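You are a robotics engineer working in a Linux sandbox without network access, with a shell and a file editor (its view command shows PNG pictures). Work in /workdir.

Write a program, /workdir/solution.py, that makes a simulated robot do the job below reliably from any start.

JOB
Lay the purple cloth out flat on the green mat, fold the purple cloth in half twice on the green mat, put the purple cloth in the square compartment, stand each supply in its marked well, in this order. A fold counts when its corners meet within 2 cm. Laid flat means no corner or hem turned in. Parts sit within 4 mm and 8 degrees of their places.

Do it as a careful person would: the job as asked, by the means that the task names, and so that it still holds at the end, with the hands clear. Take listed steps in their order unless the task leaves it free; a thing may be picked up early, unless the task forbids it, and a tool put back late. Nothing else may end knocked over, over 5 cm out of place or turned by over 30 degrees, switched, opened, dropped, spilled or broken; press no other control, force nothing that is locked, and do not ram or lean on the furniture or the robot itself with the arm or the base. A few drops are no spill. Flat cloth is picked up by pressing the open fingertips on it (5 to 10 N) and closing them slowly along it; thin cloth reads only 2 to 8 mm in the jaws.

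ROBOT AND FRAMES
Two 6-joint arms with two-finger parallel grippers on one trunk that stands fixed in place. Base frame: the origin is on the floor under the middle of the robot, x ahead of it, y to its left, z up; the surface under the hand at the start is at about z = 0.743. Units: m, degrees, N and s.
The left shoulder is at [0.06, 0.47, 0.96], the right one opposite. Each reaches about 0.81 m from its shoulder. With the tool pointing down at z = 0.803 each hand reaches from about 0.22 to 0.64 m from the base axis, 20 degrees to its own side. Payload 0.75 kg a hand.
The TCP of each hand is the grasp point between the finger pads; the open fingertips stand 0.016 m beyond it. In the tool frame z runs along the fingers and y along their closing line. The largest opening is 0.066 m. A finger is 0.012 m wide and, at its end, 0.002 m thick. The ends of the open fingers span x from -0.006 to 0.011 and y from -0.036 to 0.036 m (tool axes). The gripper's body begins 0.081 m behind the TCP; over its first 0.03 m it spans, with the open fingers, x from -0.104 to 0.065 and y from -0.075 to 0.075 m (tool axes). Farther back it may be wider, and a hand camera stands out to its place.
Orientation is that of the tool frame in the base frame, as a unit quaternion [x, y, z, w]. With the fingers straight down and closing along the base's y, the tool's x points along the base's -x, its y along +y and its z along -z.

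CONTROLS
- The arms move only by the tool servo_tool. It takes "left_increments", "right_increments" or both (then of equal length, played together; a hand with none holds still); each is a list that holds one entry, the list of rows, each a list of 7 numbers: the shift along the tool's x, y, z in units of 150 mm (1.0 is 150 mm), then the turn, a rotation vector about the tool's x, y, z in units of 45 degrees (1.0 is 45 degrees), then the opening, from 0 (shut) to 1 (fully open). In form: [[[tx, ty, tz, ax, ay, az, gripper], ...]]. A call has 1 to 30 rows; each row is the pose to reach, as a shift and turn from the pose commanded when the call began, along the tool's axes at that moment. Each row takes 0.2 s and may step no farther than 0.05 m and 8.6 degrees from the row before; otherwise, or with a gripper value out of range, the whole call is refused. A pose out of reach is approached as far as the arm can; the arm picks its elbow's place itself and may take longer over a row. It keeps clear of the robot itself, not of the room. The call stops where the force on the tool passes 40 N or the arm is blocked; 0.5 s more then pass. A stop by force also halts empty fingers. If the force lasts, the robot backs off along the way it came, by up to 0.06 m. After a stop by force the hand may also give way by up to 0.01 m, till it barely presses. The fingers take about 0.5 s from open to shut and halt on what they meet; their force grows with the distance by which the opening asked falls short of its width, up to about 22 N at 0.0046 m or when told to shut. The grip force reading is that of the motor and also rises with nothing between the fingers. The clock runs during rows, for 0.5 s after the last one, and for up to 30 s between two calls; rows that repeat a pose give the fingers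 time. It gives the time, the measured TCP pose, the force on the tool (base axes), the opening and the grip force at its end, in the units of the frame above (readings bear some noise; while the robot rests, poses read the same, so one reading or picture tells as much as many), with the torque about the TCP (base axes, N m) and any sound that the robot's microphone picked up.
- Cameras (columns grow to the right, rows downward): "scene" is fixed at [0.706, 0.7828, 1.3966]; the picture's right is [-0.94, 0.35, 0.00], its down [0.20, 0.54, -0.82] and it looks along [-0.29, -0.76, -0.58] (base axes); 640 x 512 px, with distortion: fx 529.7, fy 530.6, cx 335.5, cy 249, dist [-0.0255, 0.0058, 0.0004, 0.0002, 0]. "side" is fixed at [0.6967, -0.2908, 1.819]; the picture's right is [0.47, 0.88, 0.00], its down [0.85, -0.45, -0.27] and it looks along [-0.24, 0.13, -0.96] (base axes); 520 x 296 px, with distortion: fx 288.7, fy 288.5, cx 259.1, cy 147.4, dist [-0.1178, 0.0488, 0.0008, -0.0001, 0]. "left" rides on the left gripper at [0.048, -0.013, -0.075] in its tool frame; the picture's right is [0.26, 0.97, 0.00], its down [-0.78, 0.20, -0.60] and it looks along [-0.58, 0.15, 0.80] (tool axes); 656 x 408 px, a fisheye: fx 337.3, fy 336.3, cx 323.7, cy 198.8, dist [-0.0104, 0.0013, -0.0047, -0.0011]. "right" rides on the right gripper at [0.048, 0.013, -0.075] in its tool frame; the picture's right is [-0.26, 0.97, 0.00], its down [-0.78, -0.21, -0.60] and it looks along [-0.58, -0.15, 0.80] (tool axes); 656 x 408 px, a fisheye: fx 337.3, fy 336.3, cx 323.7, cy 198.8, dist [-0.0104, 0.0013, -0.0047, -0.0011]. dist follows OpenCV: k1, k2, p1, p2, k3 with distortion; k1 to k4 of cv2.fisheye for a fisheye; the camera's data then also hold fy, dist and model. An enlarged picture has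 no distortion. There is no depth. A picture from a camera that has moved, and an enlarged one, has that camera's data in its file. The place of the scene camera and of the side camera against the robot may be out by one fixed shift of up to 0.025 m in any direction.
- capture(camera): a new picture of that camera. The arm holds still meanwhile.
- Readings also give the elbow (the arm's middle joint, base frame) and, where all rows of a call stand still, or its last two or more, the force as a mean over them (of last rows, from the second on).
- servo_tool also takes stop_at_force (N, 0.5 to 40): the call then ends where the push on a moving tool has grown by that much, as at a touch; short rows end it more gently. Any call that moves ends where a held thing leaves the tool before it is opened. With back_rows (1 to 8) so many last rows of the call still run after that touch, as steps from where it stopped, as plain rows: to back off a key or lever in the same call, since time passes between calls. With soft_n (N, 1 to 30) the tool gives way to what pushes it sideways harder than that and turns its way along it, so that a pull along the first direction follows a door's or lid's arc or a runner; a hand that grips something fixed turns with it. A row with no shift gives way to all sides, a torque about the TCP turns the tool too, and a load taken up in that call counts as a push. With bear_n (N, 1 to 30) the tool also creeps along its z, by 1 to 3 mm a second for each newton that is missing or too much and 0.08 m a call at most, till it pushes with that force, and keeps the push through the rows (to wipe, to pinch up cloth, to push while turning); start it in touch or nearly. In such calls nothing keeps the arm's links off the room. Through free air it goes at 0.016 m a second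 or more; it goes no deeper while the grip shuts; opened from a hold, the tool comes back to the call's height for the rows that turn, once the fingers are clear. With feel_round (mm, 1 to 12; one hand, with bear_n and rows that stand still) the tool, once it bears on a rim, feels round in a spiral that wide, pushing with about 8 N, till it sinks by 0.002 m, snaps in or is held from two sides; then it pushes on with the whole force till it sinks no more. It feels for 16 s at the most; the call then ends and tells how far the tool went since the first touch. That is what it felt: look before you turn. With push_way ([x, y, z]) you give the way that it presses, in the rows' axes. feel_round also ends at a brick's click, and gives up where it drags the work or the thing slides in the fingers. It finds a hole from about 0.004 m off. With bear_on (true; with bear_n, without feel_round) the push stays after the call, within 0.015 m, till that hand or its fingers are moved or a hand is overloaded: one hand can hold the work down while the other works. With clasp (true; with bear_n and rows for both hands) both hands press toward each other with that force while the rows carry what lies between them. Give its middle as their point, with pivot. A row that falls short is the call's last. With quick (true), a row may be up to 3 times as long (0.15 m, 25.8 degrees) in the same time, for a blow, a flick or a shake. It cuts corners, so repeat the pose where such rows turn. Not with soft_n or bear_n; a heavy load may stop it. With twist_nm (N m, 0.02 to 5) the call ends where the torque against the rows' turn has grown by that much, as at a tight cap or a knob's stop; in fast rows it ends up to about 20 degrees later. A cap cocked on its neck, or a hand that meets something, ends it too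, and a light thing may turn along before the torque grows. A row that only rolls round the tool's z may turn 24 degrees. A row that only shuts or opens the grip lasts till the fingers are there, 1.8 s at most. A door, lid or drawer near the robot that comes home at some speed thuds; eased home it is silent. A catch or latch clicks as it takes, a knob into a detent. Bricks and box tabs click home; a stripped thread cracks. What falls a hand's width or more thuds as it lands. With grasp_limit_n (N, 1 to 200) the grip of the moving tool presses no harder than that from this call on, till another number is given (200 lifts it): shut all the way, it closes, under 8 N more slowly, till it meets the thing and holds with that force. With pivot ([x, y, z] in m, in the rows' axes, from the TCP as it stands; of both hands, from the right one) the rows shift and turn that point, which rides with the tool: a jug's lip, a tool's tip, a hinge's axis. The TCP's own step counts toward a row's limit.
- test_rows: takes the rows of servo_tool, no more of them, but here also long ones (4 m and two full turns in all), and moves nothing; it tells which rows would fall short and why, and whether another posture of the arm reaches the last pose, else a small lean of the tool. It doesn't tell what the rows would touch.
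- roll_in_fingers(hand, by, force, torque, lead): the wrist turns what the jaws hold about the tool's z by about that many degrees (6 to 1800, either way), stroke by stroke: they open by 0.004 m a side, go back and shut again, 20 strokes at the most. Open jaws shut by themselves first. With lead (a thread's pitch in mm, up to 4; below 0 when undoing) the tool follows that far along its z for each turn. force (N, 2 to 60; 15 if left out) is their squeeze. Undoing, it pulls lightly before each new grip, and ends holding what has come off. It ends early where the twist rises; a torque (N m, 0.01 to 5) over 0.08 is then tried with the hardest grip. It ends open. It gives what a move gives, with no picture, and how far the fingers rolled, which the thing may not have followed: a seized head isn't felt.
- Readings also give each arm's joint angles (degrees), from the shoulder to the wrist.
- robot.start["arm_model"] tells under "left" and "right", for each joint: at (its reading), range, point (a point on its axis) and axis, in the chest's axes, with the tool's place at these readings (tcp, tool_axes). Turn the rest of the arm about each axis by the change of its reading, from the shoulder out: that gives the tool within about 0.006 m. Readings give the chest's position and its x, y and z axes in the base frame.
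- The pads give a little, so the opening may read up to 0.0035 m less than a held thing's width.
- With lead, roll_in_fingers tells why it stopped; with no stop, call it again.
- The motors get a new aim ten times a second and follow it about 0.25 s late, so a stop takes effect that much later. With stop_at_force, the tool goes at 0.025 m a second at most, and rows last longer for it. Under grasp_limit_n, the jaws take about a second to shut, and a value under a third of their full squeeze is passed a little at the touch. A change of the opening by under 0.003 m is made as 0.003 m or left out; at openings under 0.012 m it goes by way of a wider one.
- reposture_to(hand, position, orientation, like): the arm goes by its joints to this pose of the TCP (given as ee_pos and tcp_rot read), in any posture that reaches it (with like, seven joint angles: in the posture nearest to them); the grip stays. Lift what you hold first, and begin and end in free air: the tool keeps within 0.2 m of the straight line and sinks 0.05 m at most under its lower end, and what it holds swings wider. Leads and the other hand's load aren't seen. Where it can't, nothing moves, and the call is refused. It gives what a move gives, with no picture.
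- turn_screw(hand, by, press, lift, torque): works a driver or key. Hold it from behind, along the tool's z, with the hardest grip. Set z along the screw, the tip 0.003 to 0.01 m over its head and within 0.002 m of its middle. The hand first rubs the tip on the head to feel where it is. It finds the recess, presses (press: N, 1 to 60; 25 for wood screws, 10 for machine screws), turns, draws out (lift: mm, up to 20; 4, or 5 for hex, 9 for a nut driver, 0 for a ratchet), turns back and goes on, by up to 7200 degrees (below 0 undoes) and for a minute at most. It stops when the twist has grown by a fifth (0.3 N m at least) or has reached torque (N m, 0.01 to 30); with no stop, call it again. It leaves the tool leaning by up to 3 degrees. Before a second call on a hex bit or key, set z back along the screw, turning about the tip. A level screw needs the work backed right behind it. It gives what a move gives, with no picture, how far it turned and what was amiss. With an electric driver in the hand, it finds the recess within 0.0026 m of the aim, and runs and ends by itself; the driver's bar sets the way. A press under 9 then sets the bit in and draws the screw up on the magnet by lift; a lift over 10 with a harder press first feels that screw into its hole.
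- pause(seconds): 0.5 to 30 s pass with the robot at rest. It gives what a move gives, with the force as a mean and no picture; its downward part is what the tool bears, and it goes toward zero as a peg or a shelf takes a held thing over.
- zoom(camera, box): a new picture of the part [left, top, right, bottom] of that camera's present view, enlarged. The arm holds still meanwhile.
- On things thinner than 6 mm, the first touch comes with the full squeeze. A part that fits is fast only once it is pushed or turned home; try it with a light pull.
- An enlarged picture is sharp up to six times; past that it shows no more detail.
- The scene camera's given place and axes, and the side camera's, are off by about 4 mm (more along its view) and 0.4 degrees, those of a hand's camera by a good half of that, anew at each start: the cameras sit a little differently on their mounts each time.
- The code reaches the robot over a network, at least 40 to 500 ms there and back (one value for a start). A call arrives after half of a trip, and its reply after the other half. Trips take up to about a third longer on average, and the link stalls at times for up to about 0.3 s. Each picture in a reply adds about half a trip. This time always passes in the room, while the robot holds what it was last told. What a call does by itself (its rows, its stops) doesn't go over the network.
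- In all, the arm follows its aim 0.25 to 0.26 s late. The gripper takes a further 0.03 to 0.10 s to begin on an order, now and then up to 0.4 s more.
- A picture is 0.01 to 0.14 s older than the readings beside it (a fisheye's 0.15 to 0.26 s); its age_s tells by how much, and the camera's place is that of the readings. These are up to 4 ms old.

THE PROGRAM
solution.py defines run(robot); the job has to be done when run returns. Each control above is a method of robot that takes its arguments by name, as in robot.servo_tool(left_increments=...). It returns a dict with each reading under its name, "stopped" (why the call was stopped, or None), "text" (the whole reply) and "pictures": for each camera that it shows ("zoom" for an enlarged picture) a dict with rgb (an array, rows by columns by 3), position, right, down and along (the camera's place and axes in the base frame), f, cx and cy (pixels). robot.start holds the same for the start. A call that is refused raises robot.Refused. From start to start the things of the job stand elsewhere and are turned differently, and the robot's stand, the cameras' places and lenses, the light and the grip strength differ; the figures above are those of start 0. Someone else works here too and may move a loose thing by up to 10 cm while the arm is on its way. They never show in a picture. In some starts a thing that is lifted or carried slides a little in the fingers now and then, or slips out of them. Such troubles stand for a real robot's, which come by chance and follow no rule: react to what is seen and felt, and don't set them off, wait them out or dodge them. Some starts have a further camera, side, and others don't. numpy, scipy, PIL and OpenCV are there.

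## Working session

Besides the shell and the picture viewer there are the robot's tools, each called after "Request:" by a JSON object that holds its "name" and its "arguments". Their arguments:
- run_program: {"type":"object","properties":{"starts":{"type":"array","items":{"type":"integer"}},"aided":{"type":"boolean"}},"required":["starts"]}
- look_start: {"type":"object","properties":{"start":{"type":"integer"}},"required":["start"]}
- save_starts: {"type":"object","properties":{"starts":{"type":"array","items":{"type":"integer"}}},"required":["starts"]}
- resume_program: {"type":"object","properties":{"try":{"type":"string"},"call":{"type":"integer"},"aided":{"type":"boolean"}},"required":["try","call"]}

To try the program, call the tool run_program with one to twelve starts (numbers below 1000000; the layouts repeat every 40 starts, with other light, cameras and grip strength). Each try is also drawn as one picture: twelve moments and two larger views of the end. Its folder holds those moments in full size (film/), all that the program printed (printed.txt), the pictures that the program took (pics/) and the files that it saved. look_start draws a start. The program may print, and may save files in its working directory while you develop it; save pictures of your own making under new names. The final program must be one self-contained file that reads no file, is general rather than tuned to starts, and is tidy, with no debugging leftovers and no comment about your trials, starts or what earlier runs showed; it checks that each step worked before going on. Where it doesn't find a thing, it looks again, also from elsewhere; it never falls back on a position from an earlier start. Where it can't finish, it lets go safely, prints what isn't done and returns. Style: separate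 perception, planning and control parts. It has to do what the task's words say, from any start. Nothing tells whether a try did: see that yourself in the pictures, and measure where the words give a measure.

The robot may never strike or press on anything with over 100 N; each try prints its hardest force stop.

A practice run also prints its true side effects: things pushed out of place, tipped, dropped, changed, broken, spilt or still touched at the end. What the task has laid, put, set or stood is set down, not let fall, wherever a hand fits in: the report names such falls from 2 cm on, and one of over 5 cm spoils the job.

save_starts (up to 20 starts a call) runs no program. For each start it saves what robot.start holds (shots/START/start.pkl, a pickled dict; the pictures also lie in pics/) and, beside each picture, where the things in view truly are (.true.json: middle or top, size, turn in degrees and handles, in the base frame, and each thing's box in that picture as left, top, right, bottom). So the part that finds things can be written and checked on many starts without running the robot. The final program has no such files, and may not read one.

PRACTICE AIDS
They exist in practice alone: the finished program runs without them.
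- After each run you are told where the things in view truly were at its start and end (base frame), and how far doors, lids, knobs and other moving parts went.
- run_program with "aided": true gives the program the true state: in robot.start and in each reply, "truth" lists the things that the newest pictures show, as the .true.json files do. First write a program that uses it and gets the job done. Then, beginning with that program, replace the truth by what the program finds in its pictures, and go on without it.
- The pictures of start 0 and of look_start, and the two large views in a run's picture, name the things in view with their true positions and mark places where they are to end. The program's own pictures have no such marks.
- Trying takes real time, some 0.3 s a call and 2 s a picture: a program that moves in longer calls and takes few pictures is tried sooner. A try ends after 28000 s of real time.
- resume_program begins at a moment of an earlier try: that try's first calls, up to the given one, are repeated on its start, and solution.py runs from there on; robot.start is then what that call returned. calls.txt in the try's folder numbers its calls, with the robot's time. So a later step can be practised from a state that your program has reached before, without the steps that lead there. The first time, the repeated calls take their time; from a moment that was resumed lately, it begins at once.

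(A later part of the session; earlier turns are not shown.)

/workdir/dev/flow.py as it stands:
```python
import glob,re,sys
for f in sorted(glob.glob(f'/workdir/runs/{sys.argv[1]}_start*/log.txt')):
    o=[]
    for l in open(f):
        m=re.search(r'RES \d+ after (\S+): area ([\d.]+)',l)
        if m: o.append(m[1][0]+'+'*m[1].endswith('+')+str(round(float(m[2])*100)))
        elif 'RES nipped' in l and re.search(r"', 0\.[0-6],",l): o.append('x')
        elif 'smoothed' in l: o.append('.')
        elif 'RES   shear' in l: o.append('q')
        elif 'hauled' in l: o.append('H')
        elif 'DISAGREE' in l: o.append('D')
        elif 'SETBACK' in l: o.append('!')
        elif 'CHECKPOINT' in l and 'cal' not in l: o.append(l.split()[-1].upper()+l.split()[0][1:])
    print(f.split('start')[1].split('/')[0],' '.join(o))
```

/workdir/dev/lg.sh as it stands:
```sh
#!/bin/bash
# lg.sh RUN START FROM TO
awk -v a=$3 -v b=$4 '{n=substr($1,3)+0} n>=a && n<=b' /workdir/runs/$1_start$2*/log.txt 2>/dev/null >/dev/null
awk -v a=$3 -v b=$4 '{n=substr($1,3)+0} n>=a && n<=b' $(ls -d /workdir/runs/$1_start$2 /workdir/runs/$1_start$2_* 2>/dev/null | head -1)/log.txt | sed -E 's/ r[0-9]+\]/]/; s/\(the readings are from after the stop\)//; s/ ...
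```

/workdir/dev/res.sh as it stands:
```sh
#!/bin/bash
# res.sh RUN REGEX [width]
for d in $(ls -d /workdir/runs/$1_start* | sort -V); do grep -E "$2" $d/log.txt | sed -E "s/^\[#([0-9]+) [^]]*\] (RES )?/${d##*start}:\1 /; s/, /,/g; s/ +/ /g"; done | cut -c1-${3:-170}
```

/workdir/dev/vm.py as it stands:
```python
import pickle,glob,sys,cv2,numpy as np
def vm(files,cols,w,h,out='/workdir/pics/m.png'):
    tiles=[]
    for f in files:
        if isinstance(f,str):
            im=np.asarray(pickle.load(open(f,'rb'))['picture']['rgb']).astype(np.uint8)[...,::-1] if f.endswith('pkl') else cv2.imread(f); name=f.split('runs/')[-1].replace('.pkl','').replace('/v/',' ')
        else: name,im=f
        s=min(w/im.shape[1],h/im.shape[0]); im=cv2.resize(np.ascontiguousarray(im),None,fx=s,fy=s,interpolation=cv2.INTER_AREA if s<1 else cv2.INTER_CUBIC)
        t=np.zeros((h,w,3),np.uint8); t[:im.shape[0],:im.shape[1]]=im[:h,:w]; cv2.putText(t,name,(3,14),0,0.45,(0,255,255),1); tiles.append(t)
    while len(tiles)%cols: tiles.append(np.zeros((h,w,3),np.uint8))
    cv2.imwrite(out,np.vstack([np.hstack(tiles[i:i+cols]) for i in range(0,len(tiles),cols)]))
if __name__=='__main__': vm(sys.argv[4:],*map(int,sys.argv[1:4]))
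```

Request:
{"name": "run_program", "arguments": {"starts": [321,322,324,325,327,329,331,332,334,336,337,338], "aided": true}}

```text
start 321: the program ran to its end; ended at 532 s after 276 calls; force stops 0; side effects: kit crepe is still touched; picture: runs/045_start321/film.png
truly, at the start (base frame, m): purple cloth middle [0.511, 0.307, 0.759], its own corners [[0.429, 0.35, 0.741], [0.479, 0.272, 0.741], [0.472, 0.205, 0.741], [0.633, 0.333, 0.743]], 22% lying open; green mat top [0.425, -0.04, 0.743], turned -90.0 degrees; square compartment top [0.452, -0.395, 0.745], turned -90.0 degrees; small foam ball middle [0.295, 0.341, 0.762], turned 97.0 degrees; small glue pot middle [0.466, 0.413, 0.761], turned -123.0 degrees; blue pin tube middle [0.356, 0.336, 0.764], turned 62.0 degrees; red ribbon roll middle [0.268, 0.268, 0.755], turned 174.0 degrees; gold thread bobbin middle [0.28, 0.205, 0.76], turned 173.0 degrees; wooden kit case middle [0.41, -0.395, 0.752], turned -90.0 degrees
truly, at the end (base frame, m): purple cloth middle [0.424, 0.006, 0.745], its own corners [[0.266, -0.172, 0.745], [0.588, -0.133, 0.751], [0.564, 0.176, 0.763], [0.274, 0.122, 0.764]], 96% lying open; green mat top [0.425, -0.04, 0.743], turned -90.0 degrees; square compartment top [0.452, -0.395, 0.745], turned -90.0 degrees; small foam ball middle [0.295, 0.341, 0.762], turned 97.0 degrees; small glue pot middle [0.466, 0.413, 0.761], turned -123.0 degrees; blue pin tube middle [0.356, 0.336, 0.764], turned 62.0 degrees; red ribbon roll middle [0.268, 0.268, 0.755], turned 174.0 degrees; gold thread bobbin middle [0.28, 0.205, 0.76], turned 173.0 degrees; wooden kit case middle [0.41, -0.395, 0.752], turned -90.0 degrees
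Setback: an arm cannot go on.
TimeoutError: practice time limit

start 322: the program ran to its end; ended at 428 s after 240 calls; force stops 0; side effects: kit crepe is still touched; picture: runs/045_start322/film.png
truly, at the start (base frame, m): purple cloth middle [0.493, 0.319, 0.762], its own corners [[0.431, 0.41, 0.741], [0.456, 0.295, 0.741], [0.454, 0.218, 0.741], [0.588, 0.375, 0.741]], 21% lying open; green mat top [0.425, -0.04, 0.743], turned -90.0 degrees; square compartment top [0.452, -0.395, 0.745], turned -90.0 degrees; small foam ball middle [0.318, 0.416, 0.762], turned -176.0 degrees; small glue pot middle [0.283, 0.287, 0.761], turned -179.0 degrees; blue pin tube middle [0.38, 0.317, 0.764], turned 25.0 degrees; red ribbon roll middle [0.393, 0.388, 0.755], turned -64.0 degrees; gold thread bobbin middle [0.263, 0.233, 0.76], turned 78.0 degrees
truly, at the end (base frame, m): purple cloth middle [0.291, -0.054, 0.817], its own corners [[0.225, 0.111, 0.744], [0.344, -0.125, 0.756], [0.361, -0.058, 1.01], [0.312, -0.03, 0.763]], 21% lying open; green mat top [0.425, -0.04, 0.743], turned -90.0 degrees; square compartment top [0.452, -0.395, 0.745], turned -90.0 degrees; small foam ball middle [0.318, 0.416, 0.762], turned -176.0 degrees; small glue pot middle [0.283, 0.287, 0.761], turned -179.0 degrees; blue pin tube middle [0.38, 0.317, 0.764], turned 25.0 degrees; red ribbon roll middle [0.393, 0.388, 0.755], turned -64.0 degrees; gold thread bobbin middle [0.263, 0.233, 0.76], turned 78.0 degrees; wooden kit case middle [0.41, -0.395, 0.752], turned -90.0 degrees
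Setback: the corners of a fold do not meet.
TimeoutError: practice time limit

start 324: the program ran to its end; ended at 454 s after 250 calls; force stops 0; side effects: kit crepe is still touched; picture: runs/045_start324/film.png
truly, at the start (base frame, m): purple cloth middle [0.533, 0.323, 0.762], its own corners [[0.449, 0.377, 0.741], [0.502, 0.286, 0.741], [0.503, 0.214, 0.741], [0.653, 0.369, 0.743]], 21% lying open; green mat top [0.475, -0.04, 0.743], turned -90.0 degrees; square compartment top [0.502, -0.395, 0.745], turned -90.0 degrees; small foam ball middle [0.43, 0.313, 0.762], turned -84.0 degrees; small glue pot middle [0.328, 0.225, 0.761], turned -143.0 degrees; blue pin tube middle [0.412, 0.246, 0.764], turned 143.0 degrees; red ribbon roll middle [0.308, 0.42, 0.755], turned -12.0 degrees; gold thread bobbin middle [0.37, 0.315, 0.76], turned 8.0 degrees; wooden kit case middle [0.46, -0.395, 0.752], turned -90.0 degrees
truly, at the end (base frame, m): purple cloth middle [0.237, -0.026, 0.96], its own corners [[0.234, -0.202, 0.804], [0.207, 0.121, 0.796], [0.258, 0.117, 1.099], [0.26, -0.162, 1.106]], 19% lying open; green mat top [0.475, -0.04, 0.743], turned -90.0 degrees; square compartment top [0.502, -0.395, 0.745], turned -90.0 degrees; small foam ball middle [0.429, 0.313, 0.762], turned -86.0 degrees; small glue pot middle [0.328, 0.225, 0.761], turned -143.0 degrees; blue pin tube middle [0.412, 0.246, 0.764], turned 143.0 degrees; red ribbon roll middle [0.308, 0.42, 0.755], turned -12.0 degrees; gold thread bobbin middle [0.37, 0.315, 0.76], turned 8.0 degrees
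Setback: an arm cannot go on.
TimeoutError: practice time limit

start 325: the program ran to its end; ended at 417 s after 218 calls; force stops 0; side effects: kit crepe is still touched; picture: runs/045_start325/film.png
truly, at the start (base frame, m): purple cloth middle [0.469, 0.286, 0.763], its own corners [[0.389, 0.356, 0.741], [0.44, 0.255, 0.741], [0.431, 0.181, 0.741], [0.537, 0.352, 0.741]], 20% lying open; green mat top [0.375, -0.04, 0.743], turned -90.0 degrees; square compartment top [0.402, -0.395, 0.745], turned -90.0 degrees; small foam ball middle [0.405, 0.425, 0.762], turned 96.0 degrees; small glue pot middle [0.32, 0.236, 0.761], turned -145.0 degrees; blue pin tube middle [0.337, 0.332, 0.764], turned 37.0 degrees; red ribbon roll middle [0.239, 0.245, 0.755], turned -146.0 degrees; gold thread bobbin middle [0.234, 0.366, 0.76], turned 34.0 degrees; wooden kit case middle [0.36, -0.395, 0.752], turned -90.0 degrees
truly, at the end (base frame, m): purple cloth middle [0.516, -0.168, 0.756], its own corners [[0.443, -0.099, 0.752], [0.436, -0.095, 0.746], [0.438, -0.136, 0.744], [0.474, -0.1, 0.756]], 22% lying open; green mat top [0.375, -0.04, 0.743], turned -90.0 degrees; square compartment top [0.402, -0.395, 0.745], turned -90.0 degrees; small foam ball middle [0.405, 0.425, 0.762], turned 96.0 degrees; small glue pot middle [0.32, 0.236, 0.761], turned -145.0 degrees; blue pin tube middle [0.337, 0.332, 0.764], turned 37.0 degrees; red ribbon roll middle [0.239, 0.245, 0.755], turned -146.0 degrees; gold thread bobbin middle [0.234, 0.366, 0.76], turned 34.0 degrees; wooden kit case middle [0.36, -0.395, 0.752], turned -90.0 degrees
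Setback: the folded cloth could not be turned to the compartment.
TimeoutError: practice time limit

start 327: the program ran to its end; ended at 411 s after 266 calls; force stops 1, the hardest at 40 N; side effects: kit crepe is still touched; picture: runs/045_start327/film.png
truly, at the start (base frame, m): purple cloth middle [0.509, 0.316, 0.761], its own corners [[0.459, 0.428, 0.752], [0.447, 0.271, 0.741], [0.455, 0.208, 0.741], [0.58, 0.387, 0.741]], 24% lying open; green mat top [0.425, -0.04, 0.743], turned -90.0 degrees; square compartment top [0.452, -0.395, 0.745], turned -90.0 degrees; small foam ball middle [0.267, 0.352, 0.762], turned 103.0 degrees; small glue pot middle [0.358, 0.309, 0.761], turned -131.0 degrees; blue pin tube middle [0.463, 0.388, 0.764], turned 133.0 degrees; red ribbon roll middle [0.384, 0.431, 0.755], turned -39.0 degrees; gold thread bobbin middle [0.351, 0.228, 0.76], turned -143.0 degrees
truly, at the end (base frame, m): purple cloth middle [0.691, -0.039, 1.025], its own corners [[0.697, -0.072, 0.909], [0.686, -0.174, 1.073], [0.681, -0.036, 0.869], [0.703, 0.141, 1.096]], 19% lying open; green mat top [0.425, -0.04, 0.743], turned -90.0 degrees; square compartment top [0.452, -0.395, 0.745], turned -90.0 degrees; small foam ball middle [0.267, 0.352, 0.762], turned 103.0 degrees; small glue pot middle [0.358, 0.309, 0.761], turned -131.0 degrees; blue pin tube middle [0.463, 0.388, 0.764], turned 133.0 degrees; red ribbon roll middle [0.384, 0.431, 0.755], turned -39.0 degrees; gold thread bobbin middle [0.351, 0.228, 0.76], turned -143.0 degrees
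Setback: an arm cannot go on.
Setback: an arm met an obstacle.
TimeoutError: practice time limit

start 329: the program ran to its end; ended at 470 s after 271 calls; force stops 0; side effects: kit crepe is still touched; picture: runs/045_start329/film.png
truly, at the start (base frame, m): purple cloth middle [0.543, 0.315, 0.764], its own corners [[0.48, 0.409, 0.741], [0.48, 0.29, 0.741], [0.474, 0.235, 0.743], [0.617, 0.385, 0.747]], 20% lying open; green mat top [0.425, -0.04, 0.743], turned -90.0 degrees; square compartment top [0.452, -0.395, 0.745], turned -90.0 degrees; small foam ball middle [0.387, 0.381, 0.762], turned -85.0 degrees; small glue pot middle [0.262, 0.223, 0.761], turned 121.0 degrees; blue pin tube middle [0.279, 0.403, 0.764], turned -134.0 degrees; red ribbon roll middle [0.391, 0.236, 0.755], turned 4.0 degrees; gold thread bobbin middle [0.299, 0.287, 0.76], turned -27.0 degrees; wooden kit case middle [0.41, -0.395, 0.752], turned -90.0 degrees
truly, at the end (base frame, m): purple cloth middle [0.176, -0.059, 0.848], its own corners [[0.175, -0.23, 0.774], [0.179, 0.105, 0.774], [0.186, 0.111, 0.77], [0.184, -0.223, 0.77]], 10% lying open; green mat top [0.425, -0.04, 0.743], turned -90.0 degrees; square compartment top [0.452, -0.395, 0.745], turned -90.0 degrees; small foam ball middle [0.387, 0.381, 0.762], turned -85.0 degrees; small glue pot middle [0.262, 0.223, 0.761], turned 121.0 degrees; blue pin tube middle [0.279, 0.403, 0.764], turned -134.0 degrees; red ribbon roll middle [0.391, 0.236, 0.755], turned 4.0 degrees; gold thread bobbin middle [0.299, 0.287, 0.76], turned -27.0 degrees; wooden kit case middle [0.41, -0.395, 0.752], turned -90.0 degrees
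Setback: the corners of a fold do not meet.
TimeoutError: practice time limit

start 331: the program ran to its end; ended at 416 s after 230 calls; force stops 0; side effects: none; picture: runs/045_start331/film.png
truly, at the start (base frame, m): purple cloth middle [0.594, 0.295, 0.759], its own corners [[0.511, 0.334, 0.741], [0.564, 0.255, 0.741], [0.56, 0.185, 0.741], [0.709, 0.331, 0.744]], 22% lying open; green mat top [0.475, -0.04, 0.743], turned -90.0 degrees; square compartment top [0.502, -0.395, 0.745], turned -90.0 degrees; small foam ball middle [0.413, 0.321, 0.762], turned -142.0 degrees; small glue pot middle [0.337, 0.242, 0.761], turned -37.0 degrees; blue pin tube middle [0.387, 0.401, 0.764], turned -7.0 degrees; red ribbon roll middle [0.402, 0.243, 0.755], turned 101.0 degrees; gold thread bobbin middle [0.311, 0.451, 0.76], turned -41.0 degrees
truly, at the end (base frame, m): purple cloth middle [0.358, -0.007, 0.747], its own corners [[0.358, -0.184, 0.745], [0.485, -0.146, 0.744], [0.474, 0.172, 0.744], [0.375, 0.136, 0.745]], 67% lying open; green mat top [0.475, -0.04, 0.743], turned -90.0 degrees; square compartment top [0.502, -0.395, 0.745], turned -90.0 degrees; small foam ball middle [0.413, 0.321, 0.762], turned -142.0 degrees; small glue pot middle [0.337, 0.242, 0.761], turned -37.0 degrees; blue pin tube middle [0.387, 0.401, 0.764], turned -7.0 degrees; red ribbon roll middle [0.402, 0.243, 0.755], turned 101.0 degrees; gold thread bobbin middle [0.311, 0.451, 0.76], turned -41.0 degrees; wooden kit case middle [0.46, -0.395, 0.752], turned -90.0 degrees
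Setback: the corners of a fold do not meet.
TimeoutError: practice time limit

start 332: the program ran to its end; ended at 457 s after 274 calls; force stops 0; side effects: kit crepe is still touched; picture: runs/045_start332/film.png
truly, at the start (base frame, m): purple cloth middle [0.514, 0.326, 0.765], its own corners [[0.457, 0.427, 0.741], [0.458, 0.29, 0.742], [0.453, 0.227, 0.741], [0.627, 0.386, 0.741]], 21% lying open; green mat top [0.425, -0.04, 0.743], turned -90.0 degrees; square compartment top [0.452, -0.395, 0.745], turned -90.0 degrees; small foam ball middle [0.309, 0.241, 0.762], turned -130.0 degrees; small glue pot middle [0.33, 0.482, 0.761], turned -60.0 degrees; blue pin tube middle [0.34, 0.319, 0.764], turned 73.0 degrees; red ribbon roll middle [0.296, 0.399, 0.755], turned -73.0 degrees; gold thread bobbin middle [0.468, 0.398, 0.76], turned 10.0 degrees; wooden kit case middle [0.41, -0.395, 0.752], turned -90.0 degrees
truly, at the end (base frame, m): purple cloth middle [0.716, -0.064, 0.997], its own corners [[0.702, 0.142, 1.109], [0.736, 0.04, 0.811], [0.738, -0.274, 0.919], [0.717, -0.165, 1.026]], 14% lying open; green mat top [0.425, -0.04, 0.743], turned -90.0 degrees; square compartment top [0.452, -0.395, 0.745], turned -90.0 degrees; small foam ball middle [0.309, 0.241, 0.762], turned -130.0 degrees; small glue pot middle [0.33, 0.482, 0.761], turned -60.0 degrees; blue pin tube middle [0.34, 0.319, 0.764], turned 73.0 degrees; red ribbon roll middle [0.296, 0.399, 0.755], turned -73.0 degrees; gold thread bobbin middle [0.469, 0.398, 0.76], turned 7.0 degrees
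Setback: the corners of a fold do not meet.
TimeoutError: practice time limit

start 334: the program ran to its end; ended at 459 s after 255 calls; force stops 0; side effects: none; picture: runs/045_start334/film.png
truly, at the start (base frame, m): purple cloth middle [0.535, 0.339, 0.762], its own corners [[0.461, 0.414, 0.741], [0.474, 0.298, 0.741], [0.497, 0.214, 0.745], [0.599, 0.393, 0.742]], 23% lying open; green mat top [0.425, -0.04, 0.743], turned -90.0 degrees; square compartment top [0.452, -0.395, 0.745], turned -90.0 degrees; small foam ball middle [0.349, 0.399, 0.762], turned -124.0 degrees; small glue pot middle [0.301, 0.244, 0.761], turned -148.0 degrees; blue pin tube middle [0.358, 0.304, 0.764], turned -113.0 degrees; red ribbon roll middle [0.257, 0.307, 0.755], turned -28.0 degrees; gold thread bobbin middle [0.402, 0.229, 0.76], turned 111.0 degrees
truly, at the end (base frame, m): purple cloth middle [0.505, -0.058, 0.746], its own corners [[0.422, -0.273, 0.743], [0.571, -0.146, 0.744], [0.61, 0.157, 0.744], [0.302, 0.038, 0.744]], 85% lying open; green mat top [0.425, -0.04, 0.743], turned -90.0 degrees; square compartment top [0.452, -0.395, 0.745], turned -90.0 degrees; small foam ball middle [0.349, 0.399, 0.762], turned -124.0 degrees; small glue pot middle [0.301, 0.244, 0.761], turned -148.0 degrees; blue pin tube middle [0.358, 0.304, 0.764], turned -113.0 degrees; red ribbon roll middle [0.257, 0.307, 0.755], turned -28.0 degrees; gold thread bobbin middle [0.402, 0.229, 0.76], turned 111.0 degrees; wooden kit case middle [0.41, -0.395, 0.752], turned -90.0 degrees
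Setback: the corners of a fold do not meet.
TimeoutError: practice time limit

start 336: the program ran to its end; ended at 433 s after 251 calls; force stops 0; side effects: kit crepe is still touched; picture: runs/045_start336/film.png
truly, at the start (base frame, m): purple cloth middle [0.54, 0.307, 0.763], its own corners [[0.445, 0.352, 0.741], [0.521, 0.269, 0.741], [0.531, 0.2, 0.741], [0.55, 0.385, 0.749]], 18% lying open; green mat top [0.425, -0.04, 0.743], turned -90.0 degrees; square compartment top [0.452, -0.395, 0.745], turned -90.0 degrees; small foam ball middle [0.347, 0.234, 0.762], turned -95.0 degrees; small glue pot middle [0.385, 0.477, 0.761], turned -5.0 degrees; blue pin tube middle [0.361, 0.298, 0.764], turned 30.0 degrees; red ribbon roll middle [0.281, 0.26, 0.755], turned -92.0 degrees; gold thread bobbin middle [0.356, 0.351, 0.76], turned -62.0 degrees
truly, at the end (base frame, m): purple cloth middle [0.397, -0.067, 0.847], its own corners [[0.316, -0.037, 0.773], [0.326, -0.076, 0.768], [0.317, -0.078, 0.765], [0.312, -0.087, 0.795]], 8% lying open; green mat top [0.425, -0.04, 0.743], turned -90.0 degrees; square compartment top [0.452, -0.395, 0.745], turned -90.0 degrees; small foam ball middle [0.347, 0.234, 0.762], turned -95.0 degrees; small glue pot middle [0.385, 0.477, 0.761], turned -5.0 degrees; blue pin tube middle [0.361, 0.298, 0.764], turned 30.0 degrees; red ribbon roll middle [0.281, 0.26, 0.755], turned -92.0 degrees; gold thread bobbin middle [0.356, 0.351, 0.76], turned -62.0 degrees; wooden kit case middle [0.41, -0.395, 0.752], turned -90.0 degrees
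TimeoutError: practice time limit

start 337: the program ran to its end; ended at 423 s after 250 calls; force stops 0; side effects: kit crepe is still touched; picture: runs/045_start337/film.png
truly, at the start (base frame, m): purple cloth middle [0.533, 0.312, 0.766], its own corners [[0.482, 0.407, 0.741], [0.488, 0.288, 0.741], [0.468, 0.223, 0.741], [0.558, 0.383, 0.756]], 18% lying open; green mat top [0.425, -0.04, 0.743], turned -90.0 degrees; square compartment top [0.452, -0.395, 0.745], turned -90.0 degrees; small foam ball middle [0.276, 0.293, 0.762], turned -73.0 degrees; small glue pot middle [0.319, 0.213, 0.761], turned 55.0 degrees; blue pin tube middle [0.369, 0.327, 0.764], turned 68.0 degrees; red ribbon roll middle [0.388, 0.434, 0.755], turned 10.0 degrees; gold thread bobbin middle [0.379, 0.236, 0.76], turned 75.0 degrees
truly, at the end (base frame, m): purple cloth middle [0.371, -0.113, 0.785], its own corners [[0.27, 0.065, 0.748], [0.39, -0.115, 0.744], [0.48, -0.104, 0.892], [0.335, -0.089, 0.744]], 29% lying open; green mat top [0.425, -0.04, 0.743], turned -90.0 degrees; square compartment top [0.452, -0.395, 0.745], turned -90.0 degrees; small foam ball middle [0.276, 0.293, 0.762], turned -73.0 degrees; small glue pot middle [0.319, 0.213, 0.761], turned 55.0 degrees; blue pin tube middle [0.369, 0.327, 0.764], turned 68.0 degrees; red ribbon roll middle [0.388, 0.434, 0.755], turned 10.0 degrees; gold thread bobbin middle [0.379, 0.236, 0.76], turned 75.0 degrees; wooden kit case middle [0.41, -0.395, 0.752], turned -90.0 degrees
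Setback: the corners of a fold do not meet.
TimeoutError: practice time limit

start 338: the program ran to its end; ended at 382 s after 254 calls; force stops 1, the hardest at 42 N; side effects: none; picture: runs/045_start338/film.png
truly, at the start (base frame, m): purple cloth middle [0.526, 0.314, 0.766], its own corners [[0.434, 0.37, 0.742], [0.504, 0.278, 0.741], [0.518, 0.206, 0.741], [0.506, 0.383, 0.761]], 18% lying open; green mat top [0.425, -0.04, 0.743], turned -90.0 degrees; square compartment top [0.452, -0.395, 0.745], turned -90.0 degrees; small foam ball middle [0.385, 0.413, 0.762], turned 6.0 degrees; small glue pot middle [0.294, 0.254, 0.761], turned 85.0 degrees; blue pin tube middle [0.252, 0.442, 0.764], turned 50.0 degrees; red ribbon roll middle [0.381, 0.323, 0.755], turned -87.0 degrees; gold thread bobbin middle [0.408, 0.225, 0.76], turned -170.0 degrees
truly, at the end (base frame, m): purple cloth middle [0.459, -0.106, 0.75], its own corners [[0.315, 0.053, 0.745], [0.351, -0.108, 0.744], [0.63, -0.253, 0.741], [0.364, -0.177, 0.744]], 42% lying open; green mat top [0.425, -0.04, 0.743], turned -90.0 degrees; square compartment top [0.453, -0.397, 0.745], turned -90.0 degrees; small foam ball middle [0.385, 0.413, 0.762], turned 6.0 degrees; small glue pot middle [0.294, 0.254, 0.761], turned 85.0 degrees; blue pin tube middle [0.252, 0.442, 0.764], turned 50.0 degrees; red ribbon roll middle [0.381, 0.323, 0.755], turned -87.0 degrees; gold thread bobbin middle [0.408, 0.225, 0.76], turned -170.0 degrees; wooden kit case middle [0.411, -0.397, 0.752], turned -90.0 degrees
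Setback: an arm met an obstacle.
TimeoutError: practice time limit
```

```bash
cd /workdir/dev; ./res.sh 045 "variant|pinch|released|hanging|seen|evened|drawn|SETB|edge|dragged|boxed|left over" 150
```

```text
321:0 variant [9,50]
321:28 edge left 3
321:44 edge left 0
321:45 edge right 0
321:62 edge left 0
321:63 edge right -1
321:80 edge left 0
321:81 edge right 0
321:115 edge left 2
321:116 edge right 1
321:164 edge left 2
321:165 edge right 1
321:195 edge left 1
321:196 edge right 0
321:201 SETBACK an arm cannot go on ['unfold','pick_up','nip_edge','touch','follow','send']
321:210 edge left 1
321:211 edge right 0
321:229 edge left -11
321:230 edge right -1
321:265 edge left 0
321:266 edge right 1
322:0 variant [12,35]
322:28 edge left 4
322:45 edge left 0
322:46 edge right 1
322:62 edge left 1
322:63 edge right -1
322:98 edge left 1
322:99 edge right 0
322:105 pinch 1 8.0 [2.8,8.8]
322:107 hanging [2.8,8.8] [[-23,-165,-135],[10,-169,-154],[-8,159,-150],[-11,162,-155]]
322:116 released [[18,1,17,1],[-4,-1,5,4]]
322:118 edge left -1
322:119 edge right -2
322:127 pinch 2 13.0 [2.4,3.2] [[-152,56],[-159,70],[145,76],[144,79]]
322:129 hanging [2.4,2.4] [[-27,60,-149],[-31,18,-171],[51,-12,-166],[21,54,-160]]
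322:135 seen [40,8] 0.37 [228,231,228,231] [[64,39,68,3],[62,56,47,41]]
322:136 evened 177 [[-10,-73,17],[62,87,0],[-52,53,1],[-1,-67,5]]
322:138 SETBACK the corners of a fold do not meet ['fold_twice']
322:146 edge right 0
322:161 edge right 1
322:174 edge right 1
322:189 edge right 1
322:205 edge right 2
322:220 edge right 5
322:234 edge right 1
324:0 variant [9,35]
324:28 edge left 5
324:44 edge left 0
324:45 edge right 1
324:64 edge left 2
324:65 edge right 1
324:85 edge left -1
324:86 edge right 0
324:91 SETBACK an arm cannot go on ['unfold','pick_up','nip_edge','touch','follow','send']
324:100 edge left 1
324:101 edge right 0
324:121 edge right 0
324:137 edge left 1
324:138 edge right 0
324:157 edge left 0
324:158 edge right -1
324:175 edge left 2
324:176 edge right 0
324:192 edge left 1
324:193 edge right -1
324:240 edge left -2
324:241 edge right -2
325:0 variant [12,50]
325:29 edge left 0
325:46 edge left 2
325:47 edge right 3
325:63 edge left 1
325:64 edge right 0
325:102 edge left 4
325:103 edge right 0
325:107 pinch 1 8.0 [2.7,2.4]
325:109 hanging [2.4,2.4] [[-12,-158,-150],[-4,-165,-154],[13,167,-152],[-5,173,-150]]
325:116 released [[1,10,11,2],[0,2,3,1]]
325:118 edge left 2
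325:119 edge right -1
325:127 pinch 2 13.0 [4.3,3.2] [[-136,82],[-156,79],[146,86],[149,86]]
325:129 hanging [4.3,3.2] [[-27,81,-134],[-23,77,-158],[0,73,-159],[8,80,-150]]
325:137 seen [1,1] 0.94 [168,170,167,167] [[7,4,4,5],[2,2,4,2]]
325:138 evened 20 [[3,7,13],[-7,3,2],[-1,-1,1],[5,-9,1]]
325:142 left over -86 [-30,14] [168,170,167,167]
325:152 left over -80 [-29,12] [168,169,168,169]
325:160 left over -73 [-27,11] [168,169,167,169]
325:168 left over -62 [-21,10] [168,169,168,169]
325:176 left over -50 [-17,7] [166,169,169,168]
325:184 left over -38 [-12,5] [169,168,169,167]
325:193 SETBACK the folded cloth could not be turned to the compartment ['stow_cloth','line_up']
325:201 edge right 1
325:215 edge right 1
 hold = nips and nip_edge(rig,nips,shape)
 File "solution.py",line 1817,in nip_edge
327:0 variant [9,50]
327:28 edge left 2
327:44 edge left 1
327:45 edge right 0
327:61 edge left 0
327:62 edge right -2
327:98 edge left 0
327:99 edge right 0
327:152 edge left 1
327:153 edge right -1
327:158 pinch 1 8.0 [2.7,2.7]
327:160 hanging [2.7,2.7] [[-5,-161,-156],[13,-169,-153],[-5,162,-152],[-22,169,-148]]
327:169 released [[-1,8,8,1],[0,8,13,11]]
327:171 edge left -1
327:172 edge right -2
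327:182 pinch 2 13.0 [4.4,3.2] [[-152,78],[-163,71],[149,77],[149,81]]
327:184 hanging [2.1,3.2] [[-12,72,-151],[-10,38,-176],[50,-6,-168],[33,66,-155]]
327:190 seen [33,3] 0.96 [205,174,164,200] [[35,14,2,6],[31,3,2,15]]
327:191 evened 107 [[9,48,7],[-48,-35,2],[31,-57,1],[8,44,1]]
327:201 SETBACK an arm cannot go on ['fold_twice','even_up','draw_top_layer','stroke','work','send']
327:210 edge right 0
327:223 edge left 1
327:224 edge right 1
327:227 SETBACK an arm met an obstacle ['unfold','pick_up','nip_edge','stroke','work','send','rows_played']
327:235 edge left 4
327:236 edge right 0
327:257 edge left -1
327:258 edge right 4
329:0 variant [15,50]
329:28 edge left -5
329:46 edge left 7
329:47 edge right 0
329:65 edge left 5
329:66 edge right 1
329:81 edge left 1
329:82 edge right 0
329:127 edge left 1
329:128 edge right 0
329:134 pinch 1 8.0 [8.4,2.1]
329:136 hanging [8.4,2.1] [[5,-164,-140],[11,-161,-167],[3,168,-153],[-3,166,-141]]
329:143 released [[26,-2,4,5],[7,-2,4,12]]
329:143 SETBACK the corners of a fold do not meet ['fold_twice']
329:151 edge left 2
329:152 edge right 0
329:171 edge left -1
329:172 edge right 0
329:193 edge left -8
329:194 edge right -1
329:261 edge left 1
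329:262 edge right 0
329:268 pinch 1 8.0 [2.7,2.7]
329:270 hanging [2.7,2.7] [[-10,-171,-151],[7,-164,-153],[-2,169,-156],[-13,161,-154]]
331:0 variant [12,50]
331:28 edge left 2
331:47 edge left 0
331:48 edge right 4
331:64 edge left 1
331:65 edge right 0
331:121 edge left 2
331:122 edge right 1
331:128 pinch 1 8.0 [2.4,2.6]
331:130 hanging [2.4,2.6] [[2,-167,-157],[23,-166,-154],[-8,162,-146],[-10,168,-150]]
331:139 released [[-1,3,2,1],[1,1,5,4]]
331:141 edge left 1
331:142 edge right 2
331:149 pinch 2 13.0 [2.4,3.3] [[-148,76],[-159,72],[148,83],[149,81]]
331:151 hanging [2.4,3.3] [[-10,91,-137],[2,78,-163],[14,65,-158],[22,86,-144]]
331:159 seen [22,2] 0.97 [175,172,165,186] [[15,3,5,6],[2,3,4,3]]
331:160 evened 29 [[10,10,4],[-12,-5,2],[-9,-11,1],[11,6,1]]
331:166 drawn 21 [[1,10,11],[-6,-5,5],[5,-9,3],[0,4,1]]
331:170 seen [-11,-5] 0.61 [178,176,165,144] [[4,8,5,3],[7,3,3,3]]
331:171 evened 33 [[-4,11,-17],[-4,-4,-39],[4,-13,-38],[4,6,-25]]
331:173 SETBACK the corners of a fold do not meet ['fold_twice']
331:181 edge left -4
331:195 edge left 4
331:196 edge right 2
331:218 edge left 15
331:219 edge right 6
332:0 variant [15,35]
332:28 edge left 2
332:44 edge right 5
332:59 edge right 7
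332:73 edge left 1
332:74 edge right 2
332:114 edge left 2
332:115 edge right 1
332:130 edge left 0
332:131 edge right 2
332:156 edge left 2
332:157 edge right 0
332:181 edge left 1
332:182 edge right 2
332:221 edge left 1
332:222 edge right -1
332:229 pinch 1 8.0 [2.3,2.7]
332:231 hanging [2.3,2.7] [[-18,-170,-136],[-19,-165,-166],[-16,165,-169],[-17,167,-140]]
332:240 released [[29,-1,7,1],[27,-3,7,1]]
332:240 SETBACK the corners of a fold do not meet ['fold_twice']
332:248 edge left 0
332:249 edge right 1
332:264 edge left 0
332:265 edge right 2
334:0 variant [12,35]
334:28 edge left -3
334:46 edge right 7
334:59 edge left 1
334:60 edge right 0
334:80 edge left 7
334:81 edge right 2
334:97 edge left 0
334:98 edge right 1
334:138 edge left 0
334:139 edge right 2
334:173 edge left 1
334:174 edge right -1
334:180 pinch 1 8.0 [2.4,8.2]
334:182 hanging [2.4,8.0] [[0,-175,-137],[20,-160,-143],[11,169,-155],[10,155,-153]]
334:191 released [[12,-8,5,1],[-3,-12,2,2]]
334:191 SETBACK the corners of a fold do not meet ['fold_twice']
334:199 edge left -3
334:200 edge right -2
334:224 edge left -1
334:225 edge right -1
334:243 edge left 6
334:244 edge right 4
336:0 variant [9,35]
336:28 edge left 1
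336:45 edge left 0
336:59 edge right -1
336:74 edge right 2
336:88 edge right 0
336:102 edge left -3
336:103 edge right 1
336:122 edge left 2
336:123 edge right 3
336:142 edge left -7
336:143 edge right 0
336:164 edge left -2
336:165 edge right 0
336:221 edge left 1
336:222 edge right -1
336:229 pinch 1 8.0 [2.5,2.5]
336:231 hanging [2.5,2.5] [[-18,-162,-153],[7,-169,-153],[18,158,-148],[-17,170,-148]]
336:240 released [[0,6,3,1],[2,5,11,4]]
336:242 edge left 0
336:243 edge right 2
336:249 pinch 2 13.0 [5.1,4.6] [[-148,80],[-155,79],[145,81],[149,80]]
336:251 hanging [4.3,3.6] [[-16,93,-123],[-6,86,-153],[-5,76,-149],[28,88,-144]]
337:0 variant [12,50]
337:28 edge left 1
337:45 edge right 1
337:61 edge right 0
337:75 edge left 0
337:76 edge right 1
337:93 edge right -1
337:109 edge left 0
337:110 edge right 0
337:128 edge left -5
337:129 edge right -1
337:183 edge left 4
337:184 edge right -1
337:190 pinch 1 8.0 [2.6,2.6]
337:192 hanging [2.6,2.6] [[-26,-160,-136],[-7,-154,-172],[23,157,-137],[-17,171,-150]]
337:201 released [[31,-6,16,1],[-1,-6,8,1]]
337:203 edge left -2
337:204 edge right 0
337:211 pinch 2 13.0 [2.9,2.4] [[-143,45],[-134,84],[148,84],[139,87]]
337:213 hanging [2.9,1.9] [[-34,71,-139],[0,106,-140],[-2,82,-142],[35,94,-129]]
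337:219 seen [1,35] 0.98 [183,164,170,169] [[8,5,7,7],[3,2,2,4]]
337:220 evened 37 [[-5,-20,20],[-1,15,10],[-5,-4,12],[10,9,3]]
337:222 SETBACK the corners of a fold do not meet ['fold_twice']
337:230 edge right 1
337:244 edge right 1
338:0 variant [15,35]
338:28 edge left -7
338:47 edge left 2
338:48 edge right 1
338:66 edge left 2
338:67 edge right -1
338:82 edge left 1
338:83 edge right 3
338:120 edge left 2
338:121 edge right -2
338:127 pinch 1 8.0 [2.4,2.4]
338:129 hanging [2.4,2.4] [[-39,-164,-128],[-6,-161,-171],[-8,173,-148],[-28,161,-153]]
338:138 released [[35,-7,14,2],[-7,-11,5,10]]
338:140 edge left 0
338:141 edge right 1
338:147 pinch 2 13.0 [3.8,1.8] [[-147,56],[-146,91],[146,75],[135,81]]
338:149 hanging [3.2,1.8] [[-22,47,-153],[-3,85,-157],[28,63,-151],[22,68,-132]]
338:155 seen [-4,41] 0.83 [182,172,168,178] [[5,5,12,9],[6,4,6,2]]
338:156 evened 48 [[-10,-19,15],[-6,27,2],[-4,3,1],[20,-12,1]]
338:160 left over -89 [-91,12] [182,172,168,178]
338:170 left over -8 [-3,3] [176,169,174,179]
338:179 left over -6 [-3,3] [177,168,175,181]
338:188 left over -4 [-2,3] [177,168,176,181]
338:191 edge right -4
338:198 dragged 46 [[7,-17,22],[-6,24,7],[-10,6,10],[10,-14,3]]
338:209 seen [19,31] 0.92 [168,161,175,188] [[5,16,23,2],[3,13,4,3]]
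338:210 evened 41 [[12,-11,19],[-9,21,5],[-12,3,3],[9,-13,3]]
338:215 SETBACK an arm met an obstacle ['stow_cloth','even_up','draw_top_layer','touch','follow','send','rows_played']
338:244 edge right 1
```

```bash
cd /workdir/dev; ./lg.sh 045 321 196 202 260; ./lg.sh 045 324 86 92 260;  ./lg.sh 045 327 192 202 220; ./lg.sh 045 325 142 153 200; ./lg.sh 045 331 160 170 200; ./lg.sh 045 338 211 216 220; python3 flow.py 045
```

```text
[#196 379s]   edge right 0
[#199 384s]  ['left hand out of reach, approached as far as the arm can: row 1 (row 1: joint 2 at its end (1 is at the shoulder); short by 0.008 m and 4.0 degrees)']
[#200 385s]  ['left hand out of reach, approached as far as the arm can: row 1 (row 1: joint 2 at its end (1 is at the shoulder); short by 0.005 m and 4.0 degrees)']
[#201 386s]  ['left hand out of reach, approached as far as the arm can: row 1 (row 1: joint 2 at its end (1 is at the shoulder); short by 0.005 m and 4.0 degrees)']
[#201 386s] RES SETBACK an arm cannot go on ['unfold', 'pick_up', 'nip_edge', 'touch', 'follow', 'send']
[#86 146s]   edge right 0
[#89 151s]  ['left hand out of reach, approached as far as the arm can: row 1 (row 1: joint 2 at its end (1 is at the shoulder); short by 0.009 m and 6.0 degrees)']
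[#90 152s]  ['left hand out of reach, approached as far as the arm can: row 1 (row 1: joint 2 at its end (1 is at the shoulder); short by 0.005 m and 5.0 degrees)']
[#91 153s]  ['left hand out of reach, approached as far as the arm can: row 1 (row 1: joint 2 at its end (1 is at the shoulder); short by 0.005 m and 5.0 degrees)']
[#91 153s] RES SETBACK an arm cannot go on ['unfold', 'pick_up', 'nip_edge', 'touch', 'follow', 'send']
[#192 297s] CHECKPOINT even
[#195 304s]   step [(1.8, -0.2)]
[#196 305s]   step [(7.4, 0.1)]
[#196 305s]   force {'r': [-0.7, 0.4, -1.1]} [array([1. , 0.8, 7.4])] level [-5.6]
[#197 306s]  ["right hand out of reach, approached as far as the arm can: row 2 (row 2: the arm would meet the robot's body; short by 0.005 m and 1.0 degrees)"]
[#198 306s]  ["right hand out of reach, approached as far as the arm can: row 1 (row 1: the arm would meet the robot's body; short by 0.009 m and 3.0 degrees)"]
[#199 307s]  ["right hand out of reach, approached as far as the arm can: row 1 (row 1: the arm would meet the robot's body; short by 0.011 m and 6.0 degrees)"]
[#200 308s]  ["right hand out of reach, approached as far as the arm can: row 1 (row 1: the arm would meet the robot's body; short by 0.008 m and 5.0 degrees)"]
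[#201 309s]  ["right hand out of reach, approached as far as the arm can: row 1 (row 1: the arm would meet the robot's body; short by 0.008 m and 5.0 degrees)"]
[#201 309s] RES SETBACK an arm cannot go on ['fold_twice', 'even_up', 'draw_top_layer', 'stroke', 'work', 'send']
[#142 263s] RES case 1.0 [0, 1, 0.0]
[#142 263s] RES left over -86 [-30, 14] [168, 170, 167, 167]
[#147 276s]   step [(8.2, -0.2)]
[#148 277s]   step [(10.4, -0.1)]
[#148 277s]   force {'r': [0.3, 1.2, 2.1]} [array([-2.7, -3.7, 10.4])] level [-0.1]
[#149 283s] RES slid -86 [-4. -3.  2.] [0, -1, 7] 0.3
[#152 287s] RES left over -80 [-29, 12] [168, 169, 168, 169]
[#160 290s] RES evened 29 [[10, 10, 4], [-12, -5, 2], [-9, -11, 1], [11, 6, 1]]
[#161 290s] CHECKPOINT even
[#164 299s]   step [(10.5, 0.1)]
[#164 299s]   force {'r': [0.1, -0.6, 0.3]} [array([-0.2, -4.1, 10.5])] level [-7.3]
[#166 301s] RES drawn 21 [[1, 10, 11], [-6, -5, 5], [5, -9, 3], [0, 4, 1]]
[#170 306s] RES seen [-11, -5] 0.61 [178, 176, 165, 144] [[4, 8, 5, 3], [7, 3, 3, 3]]
[#211 309s] CHECKPOINT even
[#215 316s]  ['stopped in row 2 (right hand): F 42 N ']
[#215 316s] RES SETBACK an arm met an obstacle ['stow_cloth', 'even_up', 'draw_top_layer', 'touch', 'follow', 'send', 'rows_played']
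321 t51 h94 x h97 h+96 . h+98 . h+100 . ! h+100 s54 h100 . x
322 t41 s62 h103 . q FLAT#96 F1#115 EVEN#137 ! t34 x t34 t37 t30 x t30 t42 t36
324 t40 s56 h78 ! h78 s63 t26 s45 h49 s48 h100 . .
325 t38 s41 h96 . . FLAT#100 F1#115 EVEN#139 ! t26 t23
327 t41 x t42 h92 . . h+102 . q q FLAT#150 F1#168 EVEN#192 ! t30 t51 ! t52 s40
329 t42 s53 h86 h+102 . q FLAT#125 F1#142 ! t55 h56 s58 h90 . . . q FLAT#259
331 t40 s39 h97 . . q FLAT#119 F1#138 EVEN#161 EVEN#172 ! t25 t33 h59
332 t37 t37 t40 h89 . h+99 x h+97 h+87 h+102 . . FLAT#219 F1#239 ! t57 h58
334 t40 t49 h84 h+84 h+102 . q h+104 . . FLAT#171 F1#190 ! t53 h56 s89
336 t52 t47 t38 t36 t26 s41 h69 h79 h92 . . FLAT#219 F1#239
337 t37 x t37 t38 s70 t33 s50 h101 . q q FLAT#181 F1#200 EVEN#221 ! t27 t30
338 t40 x t40 s54 h94 . . FLAT#118 F1#137 EVEN#157 EVEN#211 ! H t27
```

```bash
cd /workdir/dev; python3 vm.py 5 400 330 ../runs/045_start331/d_1[4-7]*{pinchleft,hang,even,drawn}.png ../runs/045_start325/d_1[23]*{pinchleft,hang,even}.png ../runs/045_start327/d_18*{pinchleft,hang}.png ../runs/045_start336/d_2[45]*{pinchleft,hang}.png 2>&1 | tail -1
```

```text
(no output)
```

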